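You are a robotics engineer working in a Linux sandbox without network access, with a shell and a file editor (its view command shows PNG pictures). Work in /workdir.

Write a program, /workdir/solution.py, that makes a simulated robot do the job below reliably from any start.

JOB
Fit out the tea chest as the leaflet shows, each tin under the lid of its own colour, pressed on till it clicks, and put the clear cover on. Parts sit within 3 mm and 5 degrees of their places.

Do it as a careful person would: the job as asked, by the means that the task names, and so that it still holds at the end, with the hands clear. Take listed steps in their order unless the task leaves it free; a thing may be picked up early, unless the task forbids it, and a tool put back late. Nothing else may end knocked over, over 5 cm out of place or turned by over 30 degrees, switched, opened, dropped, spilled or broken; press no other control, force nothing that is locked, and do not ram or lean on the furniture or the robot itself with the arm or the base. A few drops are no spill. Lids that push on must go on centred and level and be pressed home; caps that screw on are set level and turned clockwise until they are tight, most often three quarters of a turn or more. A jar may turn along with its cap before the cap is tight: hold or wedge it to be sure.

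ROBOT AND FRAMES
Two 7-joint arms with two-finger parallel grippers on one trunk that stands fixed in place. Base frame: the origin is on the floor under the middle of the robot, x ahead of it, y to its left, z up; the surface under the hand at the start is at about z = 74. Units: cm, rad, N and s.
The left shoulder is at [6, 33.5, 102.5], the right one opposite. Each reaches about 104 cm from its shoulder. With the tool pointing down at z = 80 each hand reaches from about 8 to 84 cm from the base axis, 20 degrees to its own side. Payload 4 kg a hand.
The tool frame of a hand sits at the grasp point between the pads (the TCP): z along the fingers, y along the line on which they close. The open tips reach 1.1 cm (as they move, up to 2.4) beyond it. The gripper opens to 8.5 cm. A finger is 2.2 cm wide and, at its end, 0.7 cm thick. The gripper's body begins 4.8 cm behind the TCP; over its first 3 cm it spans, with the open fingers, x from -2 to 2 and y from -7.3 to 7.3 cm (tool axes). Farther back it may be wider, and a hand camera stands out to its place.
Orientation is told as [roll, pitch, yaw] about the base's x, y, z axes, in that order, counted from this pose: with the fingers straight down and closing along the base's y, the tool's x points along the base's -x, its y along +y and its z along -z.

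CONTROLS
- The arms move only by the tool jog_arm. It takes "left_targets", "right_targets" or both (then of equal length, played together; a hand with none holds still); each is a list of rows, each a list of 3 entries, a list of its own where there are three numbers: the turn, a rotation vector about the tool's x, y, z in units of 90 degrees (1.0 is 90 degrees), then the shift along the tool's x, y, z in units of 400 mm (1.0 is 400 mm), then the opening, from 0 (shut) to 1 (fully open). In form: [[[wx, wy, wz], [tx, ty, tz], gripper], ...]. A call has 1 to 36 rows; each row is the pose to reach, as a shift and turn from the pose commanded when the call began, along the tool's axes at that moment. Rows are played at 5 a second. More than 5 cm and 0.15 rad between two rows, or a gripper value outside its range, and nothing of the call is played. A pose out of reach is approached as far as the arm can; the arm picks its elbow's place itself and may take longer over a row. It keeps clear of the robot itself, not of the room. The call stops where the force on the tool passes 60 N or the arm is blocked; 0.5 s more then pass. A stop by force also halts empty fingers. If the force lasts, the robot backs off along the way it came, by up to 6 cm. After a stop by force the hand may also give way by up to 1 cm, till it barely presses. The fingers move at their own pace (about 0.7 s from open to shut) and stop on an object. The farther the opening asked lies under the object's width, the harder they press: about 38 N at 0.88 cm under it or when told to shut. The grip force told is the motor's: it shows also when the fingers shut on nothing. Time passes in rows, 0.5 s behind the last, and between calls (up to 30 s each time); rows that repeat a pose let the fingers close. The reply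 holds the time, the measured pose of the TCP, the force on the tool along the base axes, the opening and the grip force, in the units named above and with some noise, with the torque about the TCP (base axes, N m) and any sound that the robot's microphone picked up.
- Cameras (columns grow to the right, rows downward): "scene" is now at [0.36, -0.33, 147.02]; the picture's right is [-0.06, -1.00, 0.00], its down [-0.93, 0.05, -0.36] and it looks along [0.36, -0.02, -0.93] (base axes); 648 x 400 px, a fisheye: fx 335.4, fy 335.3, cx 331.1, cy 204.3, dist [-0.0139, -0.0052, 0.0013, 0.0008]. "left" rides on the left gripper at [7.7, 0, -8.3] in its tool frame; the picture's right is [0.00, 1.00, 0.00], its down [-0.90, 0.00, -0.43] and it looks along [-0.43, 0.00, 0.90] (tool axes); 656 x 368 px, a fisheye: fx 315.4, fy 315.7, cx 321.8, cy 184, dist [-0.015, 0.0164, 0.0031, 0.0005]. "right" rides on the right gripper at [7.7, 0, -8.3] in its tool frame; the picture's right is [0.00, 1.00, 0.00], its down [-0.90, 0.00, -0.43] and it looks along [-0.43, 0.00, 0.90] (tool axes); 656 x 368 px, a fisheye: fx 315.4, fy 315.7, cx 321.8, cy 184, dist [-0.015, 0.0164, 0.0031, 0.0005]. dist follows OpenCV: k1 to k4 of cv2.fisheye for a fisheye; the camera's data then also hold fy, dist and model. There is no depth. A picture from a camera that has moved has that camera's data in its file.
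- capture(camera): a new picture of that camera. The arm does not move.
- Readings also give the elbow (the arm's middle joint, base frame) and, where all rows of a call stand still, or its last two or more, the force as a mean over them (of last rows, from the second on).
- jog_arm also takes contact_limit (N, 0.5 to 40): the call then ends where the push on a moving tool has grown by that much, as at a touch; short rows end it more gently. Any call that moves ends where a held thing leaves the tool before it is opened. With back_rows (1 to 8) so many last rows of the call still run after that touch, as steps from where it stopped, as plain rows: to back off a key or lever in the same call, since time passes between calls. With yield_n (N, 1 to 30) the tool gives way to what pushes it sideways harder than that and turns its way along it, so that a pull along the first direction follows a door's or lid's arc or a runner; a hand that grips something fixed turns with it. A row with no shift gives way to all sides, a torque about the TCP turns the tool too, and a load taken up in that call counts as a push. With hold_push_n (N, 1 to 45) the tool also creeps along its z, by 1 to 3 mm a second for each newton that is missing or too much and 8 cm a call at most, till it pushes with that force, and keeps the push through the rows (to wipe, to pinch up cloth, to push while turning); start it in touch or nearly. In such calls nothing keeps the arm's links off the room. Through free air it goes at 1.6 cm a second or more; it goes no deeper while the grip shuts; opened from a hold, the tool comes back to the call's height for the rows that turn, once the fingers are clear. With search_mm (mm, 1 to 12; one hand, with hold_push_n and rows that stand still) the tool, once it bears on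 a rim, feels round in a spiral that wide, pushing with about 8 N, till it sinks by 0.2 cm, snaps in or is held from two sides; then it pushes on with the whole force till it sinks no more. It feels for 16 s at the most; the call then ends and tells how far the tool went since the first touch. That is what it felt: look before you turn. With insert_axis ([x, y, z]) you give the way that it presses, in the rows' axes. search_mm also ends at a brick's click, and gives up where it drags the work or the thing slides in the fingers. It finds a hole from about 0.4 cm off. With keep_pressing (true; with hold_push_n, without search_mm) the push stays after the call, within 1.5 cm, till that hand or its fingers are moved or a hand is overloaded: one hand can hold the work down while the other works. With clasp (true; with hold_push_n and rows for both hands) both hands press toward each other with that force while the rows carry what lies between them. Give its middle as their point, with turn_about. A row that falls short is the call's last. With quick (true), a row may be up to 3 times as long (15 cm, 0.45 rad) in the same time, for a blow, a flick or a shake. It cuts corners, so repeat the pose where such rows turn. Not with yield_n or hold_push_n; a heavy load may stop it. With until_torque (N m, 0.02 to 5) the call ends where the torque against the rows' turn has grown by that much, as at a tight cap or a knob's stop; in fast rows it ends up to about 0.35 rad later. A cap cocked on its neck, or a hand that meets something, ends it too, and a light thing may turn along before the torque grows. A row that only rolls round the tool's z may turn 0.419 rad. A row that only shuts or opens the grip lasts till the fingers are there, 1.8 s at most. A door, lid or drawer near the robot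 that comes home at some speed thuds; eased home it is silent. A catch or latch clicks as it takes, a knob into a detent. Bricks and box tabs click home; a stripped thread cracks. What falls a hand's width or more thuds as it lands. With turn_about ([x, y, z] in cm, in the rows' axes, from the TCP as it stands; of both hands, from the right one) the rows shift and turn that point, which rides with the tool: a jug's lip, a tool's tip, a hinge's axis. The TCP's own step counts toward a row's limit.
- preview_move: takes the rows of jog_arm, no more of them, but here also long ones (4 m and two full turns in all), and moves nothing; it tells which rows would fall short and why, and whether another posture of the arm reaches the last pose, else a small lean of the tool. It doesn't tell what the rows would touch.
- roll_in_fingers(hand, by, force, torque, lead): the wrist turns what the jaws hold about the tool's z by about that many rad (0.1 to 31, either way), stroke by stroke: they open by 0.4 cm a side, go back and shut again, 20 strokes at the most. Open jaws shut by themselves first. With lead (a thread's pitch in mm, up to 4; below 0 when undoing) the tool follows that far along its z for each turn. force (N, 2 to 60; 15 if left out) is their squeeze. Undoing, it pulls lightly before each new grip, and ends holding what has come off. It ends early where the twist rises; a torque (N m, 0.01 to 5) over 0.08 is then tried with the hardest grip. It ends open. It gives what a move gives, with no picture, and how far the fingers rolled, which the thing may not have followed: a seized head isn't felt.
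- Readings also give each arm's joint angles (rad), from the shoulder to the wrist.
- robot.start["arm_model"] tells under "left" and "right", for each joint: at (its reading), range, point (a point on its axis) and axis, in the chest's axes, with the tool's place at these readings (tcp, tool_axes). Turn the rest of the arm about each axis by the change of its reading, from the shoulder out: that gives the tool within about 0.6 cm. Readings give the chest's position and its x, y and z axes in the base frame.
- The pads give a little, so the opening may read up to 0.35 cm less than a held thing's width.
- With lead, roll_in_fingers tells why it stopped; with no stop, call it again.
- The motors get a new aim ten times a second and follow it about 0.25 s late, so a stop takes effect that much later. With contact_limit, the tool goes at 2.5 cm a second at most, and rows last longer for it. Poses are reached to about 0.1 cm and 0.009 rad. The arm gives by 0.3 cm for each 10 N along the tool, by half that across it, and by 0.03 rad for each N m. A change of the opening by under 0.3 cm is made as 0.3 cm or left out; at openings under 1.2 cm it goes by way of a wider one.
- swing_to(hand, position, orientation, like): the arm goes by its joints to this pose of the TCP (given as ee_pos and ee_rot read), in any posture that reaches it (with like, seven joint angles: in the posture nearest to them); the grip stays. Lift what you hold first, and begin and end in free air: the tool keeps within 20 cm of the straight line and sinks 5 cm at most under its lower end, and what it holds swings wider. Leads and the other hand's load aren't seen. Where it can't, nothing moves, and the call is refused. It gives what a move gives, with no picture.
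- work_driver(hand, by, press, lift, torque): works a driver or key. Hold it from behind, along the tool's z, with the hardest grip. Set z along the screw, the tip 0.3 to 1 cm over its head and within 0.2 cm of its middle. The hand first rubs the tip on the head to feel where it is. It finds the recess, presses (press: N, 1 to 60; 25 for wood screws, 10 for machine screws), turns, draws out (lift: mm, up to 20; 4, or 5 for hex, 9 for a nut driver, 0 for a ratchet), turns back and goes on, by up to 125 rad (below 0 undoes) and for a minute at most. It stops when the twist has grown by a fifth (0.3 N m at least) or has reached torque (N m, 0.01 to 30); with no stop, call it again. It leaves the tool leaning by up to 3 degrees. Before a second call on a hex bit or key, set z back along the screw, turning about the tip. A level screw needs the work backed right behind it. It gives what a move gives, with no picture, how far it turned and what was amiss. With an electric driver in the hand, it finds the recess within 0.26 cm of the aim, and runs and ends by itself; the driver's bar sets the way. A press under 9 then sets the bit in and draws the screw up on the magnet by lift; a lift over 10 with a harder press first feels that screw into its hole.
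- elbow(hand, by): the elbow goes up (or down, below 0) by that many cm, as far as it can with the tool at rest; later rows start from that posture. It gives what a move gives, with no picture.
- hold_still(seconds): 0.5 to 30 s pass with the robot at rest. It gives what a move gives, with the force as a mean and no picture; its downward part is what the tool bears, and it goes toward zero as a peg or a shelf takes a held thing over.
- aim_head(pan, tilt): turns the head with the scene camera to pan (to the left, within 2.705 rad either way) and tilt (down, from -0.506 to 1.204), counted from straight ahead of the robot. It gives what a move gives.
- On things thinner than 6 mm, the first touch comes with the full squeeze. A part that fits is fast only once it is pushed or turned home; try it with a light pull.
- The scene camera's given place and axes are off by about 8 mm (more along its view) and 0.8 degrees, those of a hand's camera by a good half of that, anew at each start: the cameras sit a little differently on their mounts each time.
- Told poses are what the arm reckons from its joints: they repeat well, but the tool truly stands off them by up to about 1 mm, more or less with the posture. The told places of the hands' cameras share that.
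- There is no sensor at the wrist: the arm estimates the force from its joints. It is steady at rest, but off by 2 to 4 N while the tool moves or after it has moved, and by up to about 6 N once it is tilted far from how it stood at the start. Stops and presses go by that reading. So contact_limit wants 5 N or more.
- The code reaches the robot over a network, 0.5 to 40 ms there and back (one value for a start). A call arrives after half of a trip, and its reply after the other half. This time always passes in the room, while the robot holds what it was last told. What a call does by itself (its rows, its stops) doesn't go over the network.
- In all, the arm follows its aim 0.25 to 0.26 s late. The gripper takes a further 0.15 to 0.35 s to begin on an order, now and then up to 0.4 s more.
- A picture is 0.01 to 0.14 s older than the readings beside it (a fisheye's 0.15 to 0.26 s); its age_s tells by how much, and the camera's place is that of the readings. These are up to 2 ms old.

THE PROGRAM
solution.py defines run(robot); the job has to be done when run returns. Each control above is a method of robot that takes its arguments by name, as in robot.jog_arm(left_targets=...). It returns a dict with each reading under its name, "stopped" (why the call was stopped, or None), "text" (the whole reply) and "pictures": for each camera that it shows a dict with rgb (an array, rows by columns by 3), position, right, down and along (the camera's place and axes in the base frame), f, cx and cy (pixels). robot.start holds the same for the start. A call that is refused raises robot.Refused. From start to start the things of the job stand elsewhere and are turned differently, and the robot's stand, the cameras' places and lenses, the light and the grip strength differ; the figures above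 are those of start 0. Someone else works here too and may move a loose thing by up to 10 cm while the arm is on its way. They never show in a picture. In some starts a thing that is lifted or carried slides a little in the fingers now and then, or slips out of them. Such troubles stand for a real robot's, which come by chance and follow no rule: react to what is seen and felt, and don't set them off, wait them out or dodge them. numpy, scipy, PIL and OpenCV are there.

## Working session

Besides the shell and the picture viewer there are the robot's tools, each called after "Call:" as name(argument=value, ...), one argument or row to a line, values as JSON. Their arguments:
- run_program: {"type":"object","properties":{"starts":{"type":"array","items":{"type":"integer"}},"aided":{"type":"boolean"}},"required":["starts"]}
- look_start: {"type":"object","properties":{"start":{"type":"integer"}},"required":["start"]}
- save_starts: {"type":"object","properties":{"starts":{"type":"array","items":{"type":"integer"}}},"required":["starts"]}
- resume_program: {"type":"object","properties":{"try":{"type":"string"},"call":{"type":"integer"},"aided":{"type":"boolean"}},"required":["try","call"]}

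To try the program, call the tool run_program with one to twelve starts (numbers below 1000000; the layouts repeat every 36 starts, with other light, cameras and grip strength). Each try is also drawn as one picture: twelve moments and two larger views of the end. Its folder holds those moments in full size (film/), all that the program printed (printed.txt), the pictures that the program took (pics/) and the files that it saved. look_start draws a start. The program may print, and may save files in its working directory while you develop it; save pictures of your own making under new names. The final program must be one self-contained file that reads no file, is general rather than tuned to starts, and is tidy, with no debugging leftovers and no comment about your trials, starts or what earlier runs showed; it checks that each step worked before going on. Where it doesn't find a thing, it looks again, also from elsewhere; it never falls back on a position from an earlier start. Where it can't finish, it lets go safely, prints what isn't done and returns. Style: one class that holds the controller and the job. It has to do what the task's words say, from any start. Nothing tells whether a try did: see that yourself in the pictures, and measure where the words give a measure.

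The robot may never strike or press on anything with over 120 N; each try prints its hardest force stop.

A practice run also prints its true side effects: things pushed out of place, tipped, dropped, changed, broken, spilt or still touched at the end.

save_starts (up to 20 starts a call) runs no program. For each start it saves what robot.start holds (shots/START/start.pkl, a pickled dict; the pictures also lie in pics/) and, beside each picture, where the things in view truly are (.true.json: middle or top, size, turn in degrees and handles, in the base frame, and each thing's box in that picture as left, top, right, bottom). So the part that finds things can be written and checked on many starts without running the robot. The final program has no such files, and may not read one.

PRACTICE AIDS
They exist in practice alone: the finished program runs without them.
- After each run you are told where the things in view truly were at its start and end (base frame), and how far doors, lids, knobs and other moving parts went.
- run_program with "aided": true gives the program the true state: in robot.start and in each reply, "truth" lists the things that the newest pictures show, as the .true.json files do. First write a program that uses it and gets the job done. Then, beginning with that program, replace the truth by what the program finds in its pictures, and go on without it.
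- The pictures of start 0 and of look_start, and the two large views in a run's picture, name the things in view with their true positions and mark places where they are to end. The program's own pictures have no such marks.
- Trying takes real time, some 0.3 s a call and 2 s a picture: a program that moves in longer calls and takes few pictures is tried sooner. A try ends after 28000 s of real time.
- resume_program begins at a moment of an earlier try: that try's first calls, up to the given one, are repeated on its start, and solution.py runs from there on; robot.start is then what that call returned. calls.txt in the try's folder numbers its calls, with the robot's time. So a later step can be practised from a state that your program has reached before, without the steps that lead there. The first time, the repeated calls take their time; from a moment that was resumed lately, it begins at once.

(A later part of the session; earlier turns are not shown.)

```bash
cd /workdir && sed -n 1290,1700p dev/job.py
```

```text
                    pick = self.turned(pick, (self.tip(width) - 0.3) * UP, 0, 0, np.copysign(tilt, pick[2, 1]))
                    ways.append((grasp, pick, grasp.cost + 4 * (not grasp.upright) + 6 * tilt))
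            picks = np.array([way[1] for way in ways]).reshape(-1, 4, 4)
            shut, above = self.room(picks, self.hand_points(width), scenery)
            for gap in (1.2, 2.4):
                points = self.hand_points(width + gap)
                room = np.minimum(shut, self.room(picks, points, scenery)[0])
                own = self.room(picks, points, [(part.pose, SOLIDS[part.kind])])[0]
                extras = (4 * np.maximum(0, 0.8 - room) + 30 * np.maximum(0, 0.1 - np.minimum(room, own))
                          + 60 * np.maximum(0, 0.05 - above) + 3 * (1 + picks[:, 2, 2]) + 1.5 * (gap < 2))
                options += [SimpleNamespace(cost=cost + extra, hand=hand, pick=pick, grasp=grasp,
                                            opening=width + gap, passing=None)
                            for (grasp, pick, cost), extra in zip(ways, extras) for hand in SIDE
                            if cost + extra < HOPELESS and norm(self.to_wrist(hand, pick)) < REACH_MAX + 1]
        plans = sorted(options, key=lambda plan: plan.cost)[:800]
        for plan in plans:
            plan.cost += (self.reach_cost(plan.hand, plan.pick, 5) + 3 * self.misses(part, plan.pick)
                          + 0.01 * norm(self.to_wrist(plan.hand, plan.pick)))
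        tried = []
        for plan in sorted((plan for plan in plans if plan.cost < HOPELESS), key=lambda plan: plan.cost):
            if plan.grasp.upright:
                tried.append(plan)
                break
            if len(tried) < 6 and all(np.abs(plan.pick - other.pick).max() > 0.9 for other in tried):
                plan.passing = self.plan_passing(plan.hand, part, plan.grasp)
                plan.cost += plan.passing.cost
                tried.append(plan)
        return min(tried, key=lambda plan: plan.cost, default=None)

    def sweeps(self, points, scenery):
        """For a part with these points: level shifts toward free room in easy reach, each with its cost."""
        lengths = np.arange(0, 9.1, 0.5)
        for angle in CIRCLE:
            way = np.array([np.cos(angle), np.sin(angle), 0])
            track = points + lengths[:, None, None] * way
            room = self.clearance(track, scenery)
            squeeze = np.maximum.accumulate(np.maximum(0, min(room[0].min(), 0) - room.min(1)))
            reach = norm(np.abs(track[..., :2]) - SHOULDER[:2], axis=-1)
            brink = np.maximum(0, np.abs(track - TABLE_MIDDLE)[..., :2] - TABLE_HALF + 15).sum(-1)
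            costs = (2 * np.maximum(0, 4 - room) + 0.4 * np.maximum(0, np.abs(reach - 50) - 14) + brink).mean(1)
            costs += 15 * squeeze + 0.05 * lengths + 2 * np.maximum(0, 3 - lengths) - costs[0]
            yield costs.min(), way, lengths[costs.argmin()]

    def plan_shove(self, part):
        """The best hand, first pose and shift for pushing a part with the shut fingertips."""
        scenery, own = self.surroundings(part), [(part.pose, SOLIDS[part.kind])]
        points, fingers = self.apply(part.pose, self.skin(own[0][1], 0.8)[:, :3]), self.hand_points(0)
        middle = points.mean(0)
        stances = [(hand, abs(lean), self.touching(
            self.frame(yaw=self.bearing(hand, middle), pitch=-lean) @ self.frame(yaw=twist) @ TOOL_DOWN, 0))
            for hand in SIDE for lean in (-0.35, 0, 0.35, 0.7, 1.0) for twist in (PI / 2, PI, -PI / 2)]
        options = []
        for cost, way, length in sorted(self.sweeps(points, scenery), key=lambda sweep: sweep[0])[:12]:
            across = (points - middle) @ np.cross(UP, way)
            for aside, height, back in itertools.product((0, -0.4, 0.4, -0.8, 0.8), (0.1, 0.5, 0.8), (2, 3.5)):
                lane = points[np.abs(across - aside * across.max()) < 0.9]
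                level = max(lane[:, 2].min() + height * np.ptp(lane[:, 2]), TABLE + 0.15)
                lane = lane[lane[:, 2] > min(level, lane[:, 2].max() - 0.1)]
                start = self.frame(*lane[(lane @ way).argmin(), :2] - back * way[:2], level)
                shift = self.frame(*(length + back - 1) * way)
                options += [SimpleNamespace(cost=cost + 2 * abs(aside) + 2 * lean + height + 0.2 * back, hand=hand,
                                            start=start @ pose, shift=shift) for hand, lean, pose in stances]
        best = None
        for plan in sorted(options, key=lambda option: option.cost):
            if best and plan.cost > best.cost:
                break
            plan.cost += (5 * max(self.strain(plan.hand, pose) for pose in (plan.start, plan.shift @ plan.start))
                          + 3 * self.misses(part, plan.start))
            if not best or plan.cost < best.cost:
                descent = self.apply(plan.start, fingers) + np.arange(0, 7, 1.5)[:, None, None] * UP
                track = descent[0] + np.linspace(0, 1, 9)[:, None, None] * plan.shift[:3, 3]
                room = min(self.clearance(descent, scenery + own).min(), self.clearance(track, scenery).min())
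                plan.cost += 3 * max(0, 1 - room) + 20 * max(0, 0.2 - room)
                best = plan if not best or plan.cost < best.cost else best
        return best

    def shove(self, part):
        """Push a part that cannot be taken where it lies."""
        plan = self.plan_shove(part)
        hand, start = plan.hand, plan.start
        self.take_over(hand)
        self.opening[hand] = 0
        part.missed.append(start)
        if self.travel(hand, self.raised(start, 4)) and self.move(hand, start, step=0.5, contact_limit=10):
            self.move(hand, plan.shift @ start, step=0.4, contact_limit=10)
            part.pose = self.frame(*(self.tool(hand) - start)[:3, 3] * (0.8, 0.8, 0)) @ part.pose
        self.move(hand, self.within_reach(hand, self.frame(*4 * UP - 0.2 * plan.shift[:3, 3]) @ self.tool(hand)))

    def plan_passing(self, giver, part, given):
        """How and where the other hand takes over a part that is held by the given grasp, to stand it up."""
        taker = "left" if giver == "right" else "right"
        obstacles = [(given.pose, self.hand_solids(given.width + 1) + HAND_BODY)]
        grasps = [grasp for grasp in self.pinches(part) if grasp.upright]
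        width, poses = grasps[0].width, np.array([grasp.pose for grasp in grasps])
        points = np.r_[self.hand_points(width), self.skin(self.hand_solids(width + 2.4) + HAND_BODY, 3)[:, :3]]
        costs = 4 * np.maximum(0, 1.5 - self.room(poses, points, obstacles)[0]) + 3 * (1 + poses[:, 2, 2])
        costs += 10 * np.maximum(0, poses[:, :3, 2] @ given.pose[:3, 2] - 0.1) + [g.cost for g in grasps]
        options = []
        for k in np.argsort(costs)[:16]:
            tools = {giver: given.pose, taker: poses[k]}
            apart = (tools["right"] - tools["left"])[:3, 2]
            facing = np.eye(4)
            facing[:3, :3] = Rotation.align_vectors([(0, 1, 0)], [apart])[0].as_matrix()
            hull = np.vstack([self.apply(tool, points[::4]) for tool in tools.values()])
            for x, pitch in itertools.product((44, 56), CIRCLE):
                pose = self.frame(x, 0, 0, 0, pitch) @ facing
                pose = self.raised(pose, CLEAR + 1 - self.apply(pose, hull)[:, 2].min())
                cost = costs[k] + 0.1 * (pose[2, 3] - CLEAR)
                for hand, tool in tools.items():
                    cost += (5 * self.strain(hand, pose @ tool) + 0.3 * abs(self.twist(hand, pose @ tool) - PI)
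                             + 3 * max(0, (pose @ tool)[2, 2] + 0.3))
                options.append(SimpleNamespace(cost=cost, hand=taker, pick=pose @ poses[k], grasp=grasps[k],
                                               opening=width + 2.4, pose=pose))
        return min(options, key=lambda option: option.cost)

    def hand_over(self, giver, part, plan):
        """Pass the part to the other hand; gives the hand that has it afterwards."""
        if not self.travel(giver, plan.pose @ inv(part.grip)) or not self.holds(giver):
            return giver
        part.pose, opening = self.tool(giver) @ part.grip, part.grasp.width + 1.6
        if not self.grab(part, plan, plan.pick @ self.frame(z=-9)):
            part.pose = None
            self.park(plan.hand)
            return giver
        self.held[giver] = None
        self.set_opening(giver, opening)
        self.move(giver, self.tool(giver) @ self.frame(z=-9), step=1.0)
        self.park(giver)
        return plan.hand

    def recover(self, part):
        """Find a part that may lie anyhow; unless it is in its place or stands on the table, stand it there."""
        self.find_fallen(part)
        middle = self.middle(part)
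        at_home = inv(self.chest.pose @ part.home) @ part.pose
        lined_up = abs(at_home[0, 0]) if part.kind in ("short", "cover") else at_home[0, 0]
        if (norm(self.apply(at_home, middle) - middle) < 0.6 and at_home[2, 2] > 0.98
                and (part.kind in ROUND or lined_up > 0.98) and part.kind != "lid" and part.doubt != "wrong"):
            part.pose = self.chest.pose @ part.home @ self.frame(*at_home[:2, 3], 0, self.figures(at_home)[3])
            part.stage = "done" if part.doubt == "unseen" else "placed"
            return
        if part.pose[2, 2] > 0.999 and part.pose[2, 3] < TABLE + 0.1 and len(part.missed) % 3 < 2:
            part.pose = self.frame(*part.pose[:2, 3], TABLE, self.figures(part.pose)[3])
            part.stage = "ready"
            return
        plan = self.plan_fetch(part) if len(part.missed) % 3 < 2 else None
        if not plan:
            self.shove(part)
            return
        hand = plan.hand
        self.take_over(hand)
        if self.pick(part, plan, plan.pick @ self.frame(z=-5)):
            if plan.passing:
                hand = self.hand_over(hand, part, plan.passing)
            if self.holds(hand):
                self.put_down(hand)
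            self.park(hand)

    # ---------------------------------------------------------------- putting in place

    def measure_grip(self, view, part):
        """Find how far the part has sunk or tipped in the fingers; gives whether it was seen."""
        held = view.tool @ part.grip
        tips = self.apply(view.tool, (self.tip(part.grasp.width) - 0.5) * UP)
        pivot = inv(held) @ self.frame(*tips, self.yaw(view.tool))
        best, most = held, 0.5
        for sunk in (0,) if part is self.scoop else (0, 0.5, 1.0):
            pose, share, _ = self.fit([view], part, self.raised(held, -sunk),
                                      (0.015, 0.2, 0.15, 0, 0.01, 0), (10, 6, 4, 3), pivot)
            if share > most:
                best, most = pose, share + 0.15
        part.grip[[0, 2]] = (inv(view.tool) @ best)[[0, 2]]
        return most > 0.5

    def measure_chest(self, views):
        """Refine the chest's pose; gives whether the pictures show it where it was."""
        pose, share = self.fit_level(views, self.chest, self.chest.pose, (4, 3, 2.5, 2))
        if share > 0.5:
            self.note(self.chest, pose)
        return share > 0.5

    def line_up(self, hand, part):
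        """Hold the part over its place and measure both; gives the pose to bring it to, or None."""
        def effort(home):
            pose = self.chest.pose @ home @ inv(part.grip)
            twist = self.twist(hand, pose)
            return self.reach_cost(hand, pose, 5) + 0.15 * (abs(twist - now) + abs(twist - PI))

        now = self.twist(hand, self.tool(hand))
        home, chest_seen = min(self.homes(part), key=effort), False
        for attempt in range(4):
            hover = self.raised(self.chest.pose @ home @ inv(part.grip), DEPTH[part.kind] + 2.5 + 1.5 * attempt)
            if part.kind in ("lid", "cover"):
                hover = self.raised(hover, 1.0) @ self.frame(x=-3.0 if part.kind == "lid" else 5.0)
            self.travel(hand, self.within_reach(hand, hover))
            if not self.holds(hand):
                break
            view = self.look(hand)
            seen = part.kind in HALF_LENGTH or self.measure_grip(view, part)
            chest_seen = self.measure_chest([self.past_load(view)]) or chest_seen
            target = self.chest.pose @ home
            if part.kind == "lid" and chest_seen:
                tin = self.tins[part.colour]
                pose, share = self.fit_level([view], tin, tin.pose)
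                tin.pose, seen = (pose, seen) if share > SEEN else (tin.pose, False)
                target[:2, 3] = tin.pose[:2, 3]
            if not chest_seen:
                chest_seen = self.find_anywhere(hand, self.chest)
            elif seen or attempt > 1 and part.jams:
                return target
        part.jams += self.held[hand] is not None
        return None

    def lower(self, hand, part, target, depth):
        """Bring the held part straight down to the target; gives by how much it stays above it.

        A divider goes to and fro along its length wherever it has slots to enter.
        """
        def tool(height, shift=0.0):
            return self.raised(target @ self.frame(shift), height) @ inv(part.grip)

        sway = min(0.1 + 0.05 * part.jams, 0.2)
        poses = [tool(depth + (1.6 if part.kind in HALF_LENGTH else 0.6))]
        if not self.move(hand, poses[0], step=1.2, rest=1):
            return np.inf
        for entry in ENTRIES.get(part.kind, ()):
            poses += self.line(poses[-1], tool(entry + 0.1), 0.4)
            poses += [tool(entry + 0.1 - 0.06 * k, sway * np.sin(k * PI / 4)) for k in range(1, 13)]
        poses += self.line(poses[-1], tool(-0.03 if part is self.scoop else -0.3), 0.4)
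        self.jog(hand, poses[1:], contact_limit=8)
        return self.tool(hand)[2, 3] - tool(0)[2, 3]

    def touching(self, pose, point):
        """The tool's pose, shifted so that the lowest of the shut fingertips is at this point."""
        tips = self.apply(pose, self.hand_points(0))
        return self.frame(*point - tips[tips[:, 2] < tips[:, 2].min() + 0.15].mean(0)) @ pose

    def press(self, hand, lid):
        """Press a lid home with the shut fingertips; gives whether it clicked or will sink no further.

        The push slants toward the shoulder, since the arm gives outward under it.
        """
        touch = self.touching(self.tool(hand), self.apply(lid.pose, 1.3 * UP))
        outward = self.to_wrist(hand, touch)[:2] / norm(self.to_wrist(hand, touch)[:2])
        self.set_opening(hand, 0)
        self.move(hand, self.raised(touch, 0.4), step=1.0, rest=1)
        self.move(hand, self.frame(*-0.9 * outward, -4.9) @ touch, step=0.155, contact_limit=38)
        home = self.clicked or self.state["stopped"] and abs(self.tool(hand)[2, 3] - touch[2, 3]) < 0.25
        self.move(hand, self.raised(touch, 4), step=1.0)
        return bool(home)

    def place(self, hand, part):
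        """Carry the part to the chest and put it in; if it jams, take it out again."""
        target = self.line_up(hand, part)
        if target is None:
            return
        self.clicked = False
        short = self.lower(hand, part, target, DEPTH[part.kind])
        if not self.holds(hand):
            return
        if short > JAMMED[part.kind]:
            self.move(hand, self.raised(target @ inv(part.grip), DEPTH[part.kind] + 6), step=1.0)
            part.jams += 1
            if part.jams % 2 == 0:
                part.stage = "astray"
            return
        self.release(hand, self.chest.pose @ part.home if part is self.scoop else target)
        part.fast = part.kind == "lid" and (self.press(hand, part) or self.press(hand, part))
        part.stage = "placed" if part.fast or part.kind != "lid" else "astray"

    # ---------------------------------------------------------------- checking

    def offset(self, views, part):
        """Measure a part in the chest: how far it is off its place, level and upward; None if it is not seen."""
        fits = (self.fit_level(views, part, part.pose @ self.frame(x, y), (6, 4, 3, 2), rise=0.3)
                for x, y in STRAYS.get(part.kind, [(0, 0)]))
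        pose = next((pose for pose, share in fits if share > SEEN), None)
        if pose is None:
            return None
        x, y, z, yaw, _, _ = self.figures(inv(self.chest.pose @ part.home) @ pose)
        part.pose = self.raised(pose, -z)
        if part.fast:
            self.tins[part.colour].pose = self.raised(part.pose, -LID_SEAT)
        return max(np.hypot(x, y), 0 if part.kind in ROUND else 3.4 * abs(np.sin(yaw))), z

    def adjust(self, hand, part):
        """Set a tin, or a lid with its tin, right where it stands in the chest."""
        pose = part.pose
        plan = SimpleNamespace(hand=hand, pick=pose @ part.grasp.pose, grasp=part.grasp,
                               opening=part.grasp.width + 1.0)
        if self.grab(part, plan):
            pose[:3, 3] = (self.chest.pose @ part.home)[:3, 3]
            self.move(hand, self.raised(self.tool(hand), 0.6))
            self.lower(hand, part, pose, 0)
            self.release(hand, pose)

    def nudge(self, hand, scoop):
        """Push the scoop to its place with an edge of the shut fingertips, dipped into its bowl."""
        target = self.chest.pose @ scoop.home
        dips = [self.touching(scoop.pose @ self.frame(roll=0.35 * s) @ self.frame(yaw=turn) @ TOOL_DOWN,
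                              self.apply(scoop.pose, (3.55, -0.41 * s, 1.85)))
                for s in (-1, 1) for turn in (-PI / 2, PI / 2)]
        dip = min(dips, key=lambda pose: self.reach_cost(hand, pose, 4) + 0.15 * abs(self.twist(hand, pose) - PI))
        way = (target - scoop.pose)[:3, 3]
        self.opening[hand] = 0
        self.travel(hand, self.raised(dip, 3))
        if self.move(hand, dip, step=0.4, contact_limit=8):
            self.move(hand, self.frame(*way * (1 + BOWL_PLAY / norm(way))) @ dip, step=0.15, contact_limit=8)
            scoop.pose = target
        self.move(hand, self.raised(dip, 4), step=1.0)

    def check(self, hand, part):
        """See from two sides that a part sits in its place, and set it right if it is only shifted."""
        self.take_over(hand)
        movable = part.kind in ROUND or part is self.scoop
        doubt = "unseen"
        for attempt in range(5):
            views = [self.look_at(hand, part, 19 + attempt, aside) for aside in (-5, 5)]
            if not self.measure_chest(views):
                self.find_anywhere(hand, self.chest)
                continue
            offset = self.offset(views, part)
            if offset is None:
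                continue
            shift, rise = offset
            seated = rise < 0.4 or part.fast
            if seated and shift < (0.17 if movable and attempt < 3 else 0.3):
                part.stage = "done"
                return
            doubt = "wrong"
            if seated and movable and attempt < 4:
                (self.nudge if part is self.scoop else self.adjust)(hand, part)
        if not part.fast:
            part.stage, part.doubt = "astray", doubt

    def inspect(self):
        """See that nothing in the chest was pushed off its place by what came after it."""
        views = self.survey(self.scoop.hand, self.apply(self.chest.pose, 4 * UP), 23, 6)
        chest_seen = self.measure_chest(views)
        for part in (*self.lids.values(), self.scoop):
            offset = self.offset(views, part) if chest_seen else None
            part.stage = "done" if offset and offset[0] < 0.22 and offset[1] < 0.4 else "placed"
        for part in (*self.lids.values(), self.scoop):
            self.install(part)

    # ---------------------------------------------------------------- the job

    def bring(self, part):
        """Take an upright part to its place; if it does not get there, set it down on the table."""
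        plan = self.approach(part)
        if plan and self.pick(part, plan):
            if part.grasp.direct:
                self.place(plan.hand, part)
            if self.holds(plan.hand):
                self.put_down(plan.hand)
        elif len(part.missed) % 3 == 2 and not part.racked:
            part.stage = "astray"

    def stand_down(self):
        """Set down whatever is held and take both hands out of the way."""
        for hand in sorted(SIDE, key=lambda hand: self.held[hand] is not None):
            try:
                if self.holds(hand):
                    self.put_down(hand)
                self.park(hand)
            except self.robot.Refused as trouble:
                print(f"The {hand} arm stays where it is:", trouble)

    def install(self, part):
        """Get a part into its place, going on from wherever it ends up if it slips or jams."""
        for _ in range(20):
            try:
                if part.stage == "astray":
                    self.recover(part)
                elif part.stage == "ready":
                    self.bring(part)
                if part.stage == "placed":
                    self.check(part.hand, part)
            except self.robot.Refused:
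                self.stand_down()
            if part.stage in ("placed", "done"):
                return
            if any(self.held.values()):
                break
        raise RuntimeError(f"the {part.name} could not be put in its place")

    def take_stock(self):
        missing = self.overview([self.leaflet, self.chest, self.rack, *self.parts[4:]])
        if missing:
            raise RuntimeError("not found: " + ", ".join(t.name for t in missing))
        for hand in ("right", "left"):
            self.calibrate(hand)
        self.find("left", self.leaflet)

    def run(self):
        try:
            self.take_stock()
            for part in self.parts[:-1]:
                self.install(part)
            self.inspect()
            self.install(self.cover)
        except (RuntimeError, self.robot.Refused) as trouble:
            print("Stopped:", trouble)
        self.stand_down()
        left = [part.name for part in self.parts if part.stage != "done"]
        print("Not done: " + ", ".join(left) if left else "The tea chest is fitted out.")


def run(robot):
    TeaChestJob(robot).run()
```

```bash
cd /workdir && cat dev/hook.py && cat dev/off.py && cat dev/sum.sh dev/show.py dev/ed.py dev/x5.py && ls runs | tail -30
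```

```text
# ======================= DEBUG HOOK (dev only) =======================
import pickle, sys, time, base64, traceback
np.set_printoptions(precision=2, suppress=True, linewidth=200)
RESUME = None
ONLY = None
KEEP = ("mount", "held", "opening", "aim", "chest", "rack", "leaflet", "dividers", "tins", "lids", "scoop", "cover", "parts")


class Tap:
    def __init__(s, robot):
        s._r = robot; s.n = 0; s.start = robot.start; s.Refused = robot.Refused; s.truth = robot.start.get("truth"); s.t = 0

    def __getattr__(s, name):
        f = getattr(s._r, name)
        def call(**kw):
            s.n += 1
            try:
                r = f(**kw)
            except s.Refused as e:
                print(f"Traceback REFUSED {name} call {s.n}: {str(e)[:150]}"); raise
            if r.get("truth"): s.truth = r["truth"]
            s.t = r.get("time_s", s.t)
            if name == "swing_to": print(f"Traceback SWING call {s.n}")
            if name not in ("capture", "preview_move"):
                hand = s.hand = "left" if "left_targets" in kw else "right" if "right_targets" in kw else kw.get("hand", s.__dict__.get("hand"))
                extra = {k: v for k, v in kw.items() if not k.endswith("_targets")}
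                odd = [l for l in r["text"].split("\n") if not l.startswith(("time_s", "left_", "right_", "chest ", "head pan", "left joints allow", "right joints allow"))]
                who = [fr.name for fr in traceback.extract_stack() if fr.name not in ("call", "run", "jog", "<module>")][-2:]
                line = f"  [{s.n}] t{s.t:.0f} {'>'.join(who)} {name if name != 'jog_arm' else len(kw[hand + '_targets'])} {extra or ''}"
                if hand:
                    line += f" {hand[0].upper()} {np.array(r[hand + '_ee_pos'])} {np.round(r[hand + '_ee_rot'], 3).tolist()} F{r[hand + '_wrist_force']} w{r[hand + '_width']} g{r[hand + '_finger_force']}"
                print(line + ("  !! " + " | ".join(odd).split("; the commanded")[0].replace("the force on the tool changed by as much as was asked", "touch") + "".join(" | " + o for o in odd[1:] if o.startswith("heard")) if odd else ""))
            return r
        return call


def fig(J, p):
    f = J.figures(p)
    return f"({f[0]:.2f} {f[1]:.2f} {f[2]:.2f} | {np.degrees(f[3]):.1f} {np.degrees(f[4]):.1f} {np.degrees(f[5]):.1f})"


class Debug(TeaChestJob):
    def __init__(self, robot):
        super().__init__(Tap(robot))
        self.log = []
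        if RESUME:
            d = pickle.loads(base64.b64decode(RESUME))
            self.robot.n = d["n"]
            self.__dict__.update(d["job"])
            if "left_ee_pos" not in self.state:
                self.state = d["state"]
            self.resumed = True
            self.clicked = False
            for p in self.parts:
                p.__dict__.setdefault("fast", False); p.__dict__.setdefault("missed", [])

    def snapshot(self, tag, **more):
        job = {k: v for k, v in self.__dict__.items() if k not in ("robot", "state", "log", "resumed")}
        state = {k: v for k, v in self.state.items() if k not in ("pictures", "arm_model")}
        self.log.append(pickle.dumps(dict(n=self.robot.n, tag=tag, job=job, state=state, truth=self.robot.truth, **more)))

    def look(self, camera):
        v = super().look(camera)
        who = [fr.name for fr in traceback.extract_stack() if fr.name not in ("run", "look", "<module>")][-1]
        print(f"  [{self.robot.n}] look {camera} ({who})")
        self.snapshot("look", camera=camera, who=who, lens={k: x for k, x in v.lens.items() if k != "rgb"})
        return v

    def true_of(self, th):
        n = {"chest": "tea chest", "scoop": "tea scoop", "cover": "clear chest cover", "tin": f"{th.colour} tea tin", "lid": f"{th.colour} tin lid", "long": "long divider", "short": "short divider"}.get(th.kind)
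        return [t for t in self.robot.truth or [] if t["name"] == n]

    def versus(self, th, pose):
        c = self.true_of(th)
        if not c: return ""
        h = max(s[6] for s in SOLIDS[th.kind])
        mid = self.apply(pose, (0, 0, h / 2))
        t = min(c, key=lambda t: norm(mid - t["centre"]))
        dy = (np.degrees(self.figures(pose)[3]) - t["yaw"] - (90 if th.kind == "scoop" else 0) + 90) % 180 - 90
        return f" err{mid - t['centre']}" + ("" if th.colour else f" {dy:.1f}deg") + (f" truetilt {t['tilt']}" if t.get("tilt") else "")

    def search(self, view, thing, *a, **k):
        r = super().search(view, thing, *a, **k)
        print(f"    search {thing.name} {r[1]:.2f} {fig(self, r[0])}{self.versus(thing, r[0])}")
        return r

    def fit(self, views, thing, *a, **k):
        r = super().fit(views, thing, *a, **k)
        self.last_fit = None
        print(f"    fit {thing.name} {r[1]:.2f} {fig(self, r[0])}{self.versus(thing, r[0])}" + (f" shift {fig(self, r[2])}" if len(views) > 1 else ""))
        return r

    def plan(self, part):
        r = super().plan(part)
        print(f"    plan {part.name} {r.hand} cost {r.cost:.1f} pick {fig(self, r.pick @ TOOL_DOWN)}")
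        return r

    def offset(self, views, part):
        r = super().offset(views, part)
        print(f"    offset {part.name} {'%.2f,%+.2f' % r if r else None} {fig(self, inv(self.chest.pose) @ part.pose)}")
        return r

    def holds(self, hand):
        part = self.held[hand]
        r = super().holds(hand)
        if part and not r: print(f"LOST {part.name} call {self.robot.n} at {fig(self, self.tool(hand))}")
        return r

    def measure_grip(self, view, part):
        old = part.grip
        r = super().measure_grip(view, part)
        d = self.figures(inv(old) @ part.grip)
        print(f"    grip {part.name} {r} change {fig(self, inv(old) @ part.grip)}")
        return r

    def search_fallen(self, views, part, *a):
        r = super().search_fallen(views, part, *a)
        print(f"    search_fallen {part.name} {r[1]:.2f} {fig(self, r[0])}{self.versus(part, r[0])}")
        return r

    def survey(self, hand, point, *a):
        self.dropped = (self.current.name, [p is self.current for p in self.parts].index(True), point) if hasattr(self, "current") else None
        if self.dropped is None: del self.dropped
        return super().survey(hand, point, *a)

    def find_fallen(self, part):
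        super().find_fallen(part)
        print(f"   FOUND {part.name} call {self.robot.n} tilt {np.degrees(np.arccos(np.clip(part.pose[2, 2], -1, 1))):.0f} {fig(self, part.pose)}{self.versus(part, part.pose)}")

    def plan_fetch(self, part):
        self.snapshot("fetch", part=part.name)
        p = super().plan_fetch(part)
        if p: print(f"   FETCH {p.hand} cost {p.cost:.1f} w{p.grasp.width} o{p.opening:.1f} g{p.grasp.cost:.1f} z{p.pick[:3, 2]}" + (f" pass {p.passing.cost:.1f}" if p.passing else ""))
        return p

    def plan_shove(self, part):
        self.snapshot("shove", part=part.name)
        p = super().plan_shove(part)
        print(f"   SHOVE {p.hand} cost {p.cost:.1f} from {p.start[:3, 3]} z{p.start[:3, 2]} by {p.shift[:2, 3]}")
        return p

    def grab(self, part, plan, start=None):
        r = super().grab(part, plan, start)
        if not r: print(f"   MISSED {part.name} call {self.robot.n}")
        return r

    def install(self, part):
        self.current = part
        if part.stage == 'done': return
        print(f"=== {part.name} (call {self.robot.n})")
        self.snapshot("install", part=part.name)
        if part.stage == 'done' or ONLY and not any(o in part.name for o in ONLY): return
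        return super().install(part)

    def inspect(self):
        print(f"=== inspect (call {self.robot.n})")
        self.snapshot("install", part="inspect")
        if not ONLY or "inspect" in ONLY: super().inspect()

    def take_stock(self):
        if not RESUME: super().take_stock()


def run(robot):
    import io
    out, sys.stdout = sys.stdout, io.StringIO()
    job = Debug(robot)
    t0 = time.process_time()
    try:
        job.run()
    except Exception:
        traceback.print_exc(file=sys.stdout)
    print("calls", job.robot.n, "cpu", round(time.process_time() - t0), "robot time", job.robot.t)
    pickle.dump(job.log, open("log.pkl", "wb"))
    text, sys.stdout = sys.stdout.getvalue(), out
    open("log.txt", "w").write(text)
    print("\n".join(l for l in text.split("\n") if l and not l.startswith((" ", "===", "LOST"))) [-300:])
import sys,pickle,json,glob,time; sys.path.insert(0,'/workdir/dev')
import numpy as np, cv2
from types import SimpleNamespace as NS
import job; from job import *
np.set_printoptions(precision=2,suppress=True,linewidth=170)
def start(i): return TeaChestJob(NS(start=pickle.load(open(f'/workdir/shots/{i}/start.pkl','rb'))))
def draw(J,view,kind,pose,im=None,s=2,col=None):
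    if im is None: im=cv2.resize((255*(view.rgb[:,:,::-1]/255.)**0.75).astype(np.uint8),None,fx=s,fy=s,interpolation=cv2.INTER_CUBIC)
    if kind is None: return im
    e=J.outline(kind,J.apply(inv(pose),view.pose[:3,3]))
    for u,k in zip(J.project(view,J.apply(pose,e[:,:3])),e[:,9]):
        cv2.circle(im,tuple(int(round(x*16)) for x in (u+0.5)*s-0.5),12,col or [(255,0,255),(255,255,0),(0,255,255),(0,255,0),(0,0,255)][int(k)],-1,cv2.LINE_AA,4)
    return im
import os
def logs(run):
    """snapshots of a run; looks get .view and .J"""
    d=f'/workdir/runs/{run}'; L=[pickle.loads(b) for b in pickle.load(open(d+'/log.pkl','rb'))]
    files=[f for f in sorted(glob.glob(d+'/pics/*.png'),key=lambda f:int(os.path.basename(f).split('_')[0])) if not os.path.basename(f).startswith('000')]
    looks=[l for l in L if l['tag']=='look']
    for l,f in zip(looks[::-1],files[::-1]): l['file']=f
    return L
def revive(l,cls=None):
    J=TeaChestJob.__new__(cls or TeaChestJob); J.__dict__.update(pickle.loads(pickle.dumps(l['job']))); J.state=l['state']; J.truth=l['truth']
    if 'file' not in l: return J
    return J,J.view_of(l['camera'],dict(l['lens'],rgb=cv2.imread(l['file'])[:,:,::-1]))
def at(run,n): return revive([l for l in logs(run) if l['tag']=='look' and l['n']==n][0])

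def truth_of(J,th,pose):
    n={"chest":"tea chest","scoop":"tea scoop","cover":"clear chest cover","tin":f"{th.colour} tea tin","lid":f"{th.colour} tin lid","long":"long divider","short":"short divider"}.get(th.kind)
    c=[t for t in J.truth or [] if t['name']==n]
    if not c: return None
    mid=J.apply(pose,(0,0,max(s[6] for s in SOLIDS[th.kind])/2)); t=min(c,key=lambda t:norm(mid-t['centre']))
    return (mid-t['centre'])@pose[:3,:3], t
_revive=revive
def revive(l,cls=None):
    r=_revive(l,cls); J=r[0] if isinstance(r,tuple) else r
    J.__dict__.setdefault('searches',0)
    for p in J.parts+[J.chest,J.rack,J.leaflet]:
        p.__dict__.setdefault('doubt',None); p.__dict__.setdefault('fast',False); p.__dict__.setdefault('missed',[])
        if not hasattr(p,'stage'): p.stage='done' if p.done else 'ready'; p.racked=p.kind in HALF_LENGTH and p.grasp is None
    return r

#!/bin/bash
# short digest of a run's log: odd events only
for d in "$@"; do echo "#### $d"; python3 - "$d" <<'P'
import sys,re
L=open(f'/workdir/runs/{sys.argv[1]}/log.txt').read().split('\n')
cur='stock'; n={}; offs={}
for l in L:
    if l.startswith('==='): cur=l[4:]; n[cur]=dict(look=0,find=0,pd=0,adj=0); offs[cur]=[]
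    elif cur in n:
        if '] look' in l: n[cur]['look']+=1
        if 'find>' in l or '(look_at)' in l and False: n[cur]['find']+=1
        if 'put_down>move' in l: n[cur]['pd']+=1
        if l.startswith('    offset'): m=re.search(r' (None|[\d.,+e-]+) \(',l); offs[cur].append(m.group(1).replace('0.','.'))
    if l.startswith(('LOST','Stopped','Trace','   FOUND','   FETCH','   SHOVE','   MISSED','The l','The r')): print('  ',l.strip()[:130])
    if '!!' in l and 'held thing left' not in l and 'contact_limit' not in l and 'hold_push' not in l and 'heard' not in l.split('!!')[1][:8]: print('     ',l.split(' L ')[0].split(' R ')[0].strip(),l.split('!!')[1][:110])
    m=re.search(r'grip .* (True|False) change \((\S+) (\S+) (\S+) \| (\S+) (\S+) (\S+)\)',l)
    if m and (m.group(1)=='False' or max(abs(float(m.group(i))) for i in (2,3,4))>0.25 or abs(float(m.group(6)))>2): print('  ',cur,'::',l.strip())
print('  '+'; '.join(f"{k.split(' (')[0].replace(' divider','')}@{k.split('call ')[1][:-1]} L{v['look']}{' PD%d'%v['pd'] if v['pd'] else ''} {'/'.join(o.split(',')[0] for o in offs[k])}" for k,v in n.items() if v['look']>4 or k.startswith('insp')))
P
done
# show.py run:call ... -> /tmp/a.png (2 columns)
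from off import *
ims=[]
for a in sys.argv[1:]:
    run,n=a.split(':'); l=[l for l in logs(run) if l['tag']=='look' and l['n']==int(n)][0]
    im=cv2.imread(l['file']); im=(255*(im/255.)**0.75).astype(np.uint8); im=cv2.copyMakeBorder(im,0,400-im.shape[0],0,656-im.shape[1],0) if im.shape[0]<400 else cv2.copyMakeBorder(im,0,0,0,656-im.shape[1],0)
    cv2.putText(im,a,(5,15),0,0.5,(0,255,255)); ims.append(im)
if len(ims)%2: ims.append(0*ims[0])
cv2.imwrite('/tmp/a.png',np.vstack([np.hstack(ims[i:i+2]) for i in range(0,len(ims),2)]))
s=open('/workdir/dev/job.py').read()
def rep(a,b,n=1):
    global s
    assert s.count(a)==n,(a,s.count(a)); s=s.replace(a,b)
def between(a,b,new):
    global s
    assert s.count(a)==1,(a,s.count(a))
    i=s.index(a); j=s.index(b,i); s=s[:i]+new+s[j:]
def save():
    compile(s,'job.py','exec'); open('/workdir/dev/job.py','w').write(s)

class Debug(Debug):
    """let parts go on the way to the chest, to practise the recovery"""
    CHANCE = 0.6
    def jog(self, hand, poses, **options):
        part = self.held[hand]
        names = [fr.name for fr in traceback.extract_stack()]
        if part and "line_up" in names and "travel" in names and not hasattr(part, "let_go"):
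            part.let_go = True
            rng = np.random.default_rng(int(time.time() * 1000))
            if rng.random() < self.CHANCE:
                poses = list(poses)
                k = int(rng.integers(0, max(1, len(poses) - 5)) * rng.choice([0.4, 1]))
                back, rows = inv(self.tool(hand)), []
                for i, p in enumerate(poses[:k + 4]):
                    step = back @ p
                    rows.append([(Rotation.from_matrix(step[:3, :3]).as_rotvec() / (PI / 2)).tolist(), (step[:3, 3] / 40).tolist(),
                                 float((self.opening[hand] if i < k else part.grasp.width + 0.8) / 8.5)])
                try:
                    self.state = self.robot.jog_arm(**{hand + "_targets": rows})
                    self.opening[hand] = part.grasp.width + 0.8
                    return False
                except self.robot.Refused:
                    pass
        return super().jog(hand, poses, **options)

    def install(self, part):
        try:
            super().install(part)
        except RuntimeError as e:
            print("Stopped", e)
            if part.kind in HALF_LENGTH: raise
            part.pose = None
            if part.kind == "tin": self.lids[part.colour].stage = "done"
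017_start11
017_start3
017_start6
017_start7
017_start8
018_start1
018_start3
019_start1
019_start2
019_start4
019_start5
020_start2
021_start4
022_start5
023_start36
023_start39
023_start42
023_start43
023_start44
023_start45
023_start46
023_start47
024_start12
024_start13
024_start14
024_start37
024_start38
024_start40
024_start41
024_start44
```

```bash
cd /workdir && sed -n 1,60p runs/024_start41/log.txt | cut -c1-220
```

```text
  [1] t5 park>travel 21  L [41.74 48.43 97.8 ] [-0.002, -0.002, 2.871] F[-1.7, -1.9, -0.3] w8.52 g0.1
  [2] t6 park>travel 5  L [40.95 51.04 97.  ] [0.005, -0.004, 3.136] F[-2.5, 0.1, -0.8] w8.52 g0.0
  [3] t11 park>travel 21  R [ 41.84 -48.1   97.4 ] [-0.002, 0.0, -2.871] F[1.0, -0.9, 0.6] w8.52 g0.0
  [4] t12 park>travel 5  R [ 40.99 -50.97  97.03] [-0.002, 0.0, -3.137] F[0.5, 1.5, 1.0] w8.52 g0.0
  [5] t14 overview>head_views aim_head {'pan': 0, 'tilt': 1.0} R [ 40.99 -50.97  97.03] [-0.002, 0.0, -3.137] F[0.4, 1.5, 0.9] w8.52 g0.0
  [6] t15 overview>head_views hold_still {'seconds': 0.5} R [ 40.99 -50.97  97.03] [-0.002, 0.0, -3.137] F[0.5, 1.5, 0.9] w8.52 g0.0
  [7] look scene (head_views)
    search leaflet 0.81 (80.62 6.77 74.00 | -91.6 0.0 0.0)
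    search chest 0.75 (58.50 2.27 74.00 | 90.0 -0.0 0.0) err[1.   0.27 0.  ] 0.0deg
    search rack 0.82 (72.24 32.80 74.00 | -90.0 -0.0 0.0)
    search red tin 0.94 (63.92 52.60 74.00 | -139.7 0.0 0.0) err[1.22 1.1  0.  ]
    search green tin 0.97 (43.44 15.00 74.00 | -160.1 0.0 0.0) err[1.24 0.4  0.  ]
    search yellow tin 0.85 (41.64 43.36 74.00 | -132.5 0.0 0.0) err[0.94 0.96 0.  ]
    search blue tin 0.92 (86.64 40.00 74.00 | -154.7 0.0 0.0) err[1.84 1.1  0.  ]
    search white tin 0.92 (54.48 32.72 74.00 | -148.1 0.0 0.0) err[1.28 0.92 0.  ]
    search purple tin 0.94 (62.64 21.12 74.00 | -160.8 0.0 0.0) err[1.44 0.82 0.  ]
    search red lid 0.94 (45.96 -46.84 74.00 | 133.2 -0.0 0.0) err[ 0.96 -0.34  0.05]
    search green lid 0.99 (59.72 -30.00 74.00 | 152.6 -0.0 0.0) err[ 1.82 -0.5   0.05]
    search yellow lid 0.98 (45.20 2.08 74.00 | -177.2 0.0 0.0) err[1.1  0.18 0.05]
    search blue lid 0.98 (42.88 -10.72 74.00 | 165.3 -0.0 0.0)
    search white lid 0.94 (76.72 -22.00 74.00 | 163.6 -0.0 0.0)
    search purple lid 0.97 (53.32 -18.28 74.00 | 160.4 -0.0 0.0)
    search scoop 0.72 (72.48 2.80 74.00 | 68.6 -0.0 0.0) err[1.68 0.5  0.  ] 4.6deg
    search cover 0.87 (82.32 -40.48 74.00 | -2.6 0.0 0.0) err[ 2.32 -0.08  0.  ] -0.6deg
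  [8] t22 survey>travel 24  R [55.13 -3.06 89.37] [-0.009, 0.002, -0.241] F[1.5, 3.4, -0.2] w8.52 g0.0
  [9] look right (survey)
  [10] t25 survey>travel 15  R [64.8   3.16 89.54] [0.0, 0.005, -1.784] F[-0.2, 0.7, 1.2] w8.52 g0.1
  [11] look right (survey)
  [12] t29 survey>travel 15  R [61.85  7.7  89.48] [-0.002, 0.005, 2.946] F[1.0, 1.2, 1.0] w8.52 g0.0
  [13] look right (survey)
  [14] t32 survey>travel 15  R [52.18  1.2  89.56] [-0.002, 0.0, 1.394] F[1.0, 1.9, 1.5] w8.52 g0.0
  [15] look right (survey)
    search chest 0.77 (57.45 1.00 74.00 | 92.6 -0.0 0.0) err[-0.05 -1.    0.  ] 2.6deg
    fit chest 0.71 (57.66 1.59 74.00 | 90.1 -0.0 0.0) err[ 0.16 -0.41  0.  ] 0.1deg
    fit chest 0.66 (57.67 1.53 74.00 | 90.1 -0.0 0.0) err[ 0.17 -0.47  0.  ] 0.1deg
    fit chest 0.80 (57.41 2.01 74.00 | 90.1 -0.0 0.0) err[-0.09  0.01  0.  ] 0.1deg shift (0.44 0.20 0.02 | -0.0 -0.3 -0.2)
    fit chest 0.82 (57.41 2.00 74.00 | 90.1 -0.0 0.0) err[-0.09  0.    0.  ] 0.1deg shift (-0.02 -0.02 -0.00 | 0.0 0.0 -0.0)
  [16] t38 park>travel 19  R [ 40.91 -51.    97.03] [-0.001, -0.002, 3.138] F[-0.6, 0.2, 0.1] w8.52 g0.1
  [17] t43 survey>travel 24  L [54.02  7.33 89.46] [0.002, -0.005, 0.258] F[-1.2, -1.1, 0.0] w8.52 g0.1
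  [18] look left (survey)
  [19] t47 survey>travel 15  L [63.77  1.21 89.54] [0.002, 0.0, 1.799] F[-2.1, -0.9, 0.0] w8.52 g0.1
  [20] look left (survey)
  [21] t50 survey>travel 15  L [60.81 -3.38 89.49] [0.003, 0.002, -2.923] F[-1.2, -0.3, -0.2] w8.52 g0.1
  [22] look left (survey)
  [23] t54 survey>travel 15  L [51.13  3.12 89.56] [0.006, 0.002, -1.387] F[-1.9, -0.8, -0.5] w8.52 g0.1
  [24] look left (survey)
    search chest 0.75 (57.15 3.55 74.00 | 89.1 -0.0 0.0) err[-0.35  1.55  0.  ] -0.9deg
    fit chest 0.75 (57.57 3.00 74.00 | 89.9 -0.0 0.0) err[0.07 1.   0.  ] -0.1deg
    fit chest 0.83 (57.58 3.06 74.00 | 90.0 -0.0 0.0) err[0.08 1.06 0.  ] -0.0deg
    fit chest 0.80 (57.51 2.03 74.00 | 89.8 -0.0 0.0) err[0.01 0.03 0.  ] -0.2deg shift (-0.16 0.50 0.05 | 0.0 -0.1 -0.5)
    fit chest 0.94 (57.51 2.03 74.00 | 89.8 -0.0 0.0) err[0.01 0.03 0.  ] -0.2deg shift (-0.00 -0.02 -0.00 | -0.0 0.0 -0.0)
  [25] t58 look_at>travel 11  L [75.52  8.45 96.43] [0.293, 0.15, -1.382] F[-1.1, -1.9, -0.8] w8.52 g0.0
  [26] look left (look_at)
    search leaflet 0.88 (78.60 5.73 74.00 | -90.6 0.0 0.0)
=== short divider (call 26)
    plan short divider left cost 5.1 pick (67.74 32.80 80.14 | -90.0 -0.0 0.0)
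  [27] t62 approach>travel 11  L [68.04 31.62 89.87] [0.007, 0.297, -1.567] F[-2.8, -1.9, -0.3] w8.52 g0.0
  [28] look left (approach)
    search rack 0.92 (70.68 32.00 74.00 | -90.0 -0.0 0.0)
    fit short divider 1.00 (66.01 32.05 75.80 | -90.1 -0.0 0.0) err[0.01 0.05 0.  ] -0.1deg
```

```bash
cd /workdir && grep -n "=== long" -A 22 runs/024_start41/log.txt | cut -c1-200; cd dev; python3 show.py 024_start41:$(grep -A4 "=== long" ../runs/024_start41/log.txt | grep -o "\[[0-9]*\] look" | head -1 | tr -dc 0-9) 024_start41:28
```

```text
166:=== long divider (call 74)
167-    plan long divider left cost 1.1 pick (75.01 32.06 80.14 | -90.2 -0.0 0.0)
168-  [75] t148 approach>travel 18  L [75.26 30.76 89.78] [0.0, 0.302, -1.575] F[-1.9, -1.8, 0.5] w8.52 g0.1
169-  [76] look left (approach)
170-    search rack 0.73 (79.64 31.80 74.00 | 90.0 -0.0 0.0)
171-    fit long divider 1.00 (75.03 32.01 75.80 | 89.8 -0.0 0.0) err[0.03 0.01 0.  ] -0.2deg
172-    fit long divider 1.00 (75.03 32.01 75.80 | 89.8 -0.0 0.0) err[0.03 0.01 0.  ] -0.2deg
173-    search blue tin 0.98 (84.84 39.12 74.00 | -158.0 0.0 0.0) err[0.04 0.22 0.  ]
174-    fit blue tin 1.00 (84.79 38.89 74.00 | -158.0 -0.0 0.0) err[-0.01 -0.01  0.  ]
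175-    fit blue tin 1.00 (84.79 38.89 74.00 | -158.0 -0.0 0.0) err[-0.01 -0.01  0.  ]
176-    search purple tin 0.08 (53.32 32.00 74.00 | 8.3 -0.0 0.0) err[-7.88 11.7   0.  ]
177-    plan long divider left cost 1.3 pick (75.03 32.01 80.14 | -90.2 -0.0 0.0)
178-  [77] t150 grab>travel 6  L [75.04 32.01 82.87] [-0.002, -0.002, -1.578] F[-2.1, -1.4, -0.5] w1.88 g0.0
179-  [78] t152 grab>move 6 {'contact_limit': 10} L [75.03 32.02 80.1 ] [-0.003, -0.002, -1.569] F[-0.2, -0.7, 0.7] w1.88 g0.1
180-  [79] t154 grab>set_opening 2  L [75.03 32.02 80.09] [-0.003, -0.002, -1.569] F[-0.3, -0.6, 0.6] w0.48 g32.3
181-  [80] t155 pick>move 3  L [75.06 32.04 82.19] [-0.002, -0.002, -1.569] F[-3.8, 0.1, -0.4] w0.0 g28.4  !! stopped in row 3 (left hand): the held thing left the tool
182-  [81] t156 holds>move 2  L [75.04 32.08 86.27] [-0.002, -0.002, -1.569] F[-0.4, -1.1, 0.0] w0.0 g28.1
183-LOST long divider call 81 at (75.04 32.08 86.27 | 90.1 0.1 -179.9)
184-  [82] t158 survey>travel 9  L [73.1  34.59 88.81] [-0.005, 0.0, -0.852] F[-1.5, -0.4, 1.0] w8.48 g0.0
185-  [83] look left (survey)
186-  [84] t162 survey>travel 16  L [76.13 32.68 89.15] [-0.002, 0.155, -2.401] F[-2.7, -0.5, 0.4] w8.48 g0.1
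187-  [85] look left (survey)
188-  [86] t165 survey>travel 16  L [75.75 30.96 89.23] [0.0, 0.15, 2.33] F[-1.9, -1.5, 0.0] w8.48 g0.0
```

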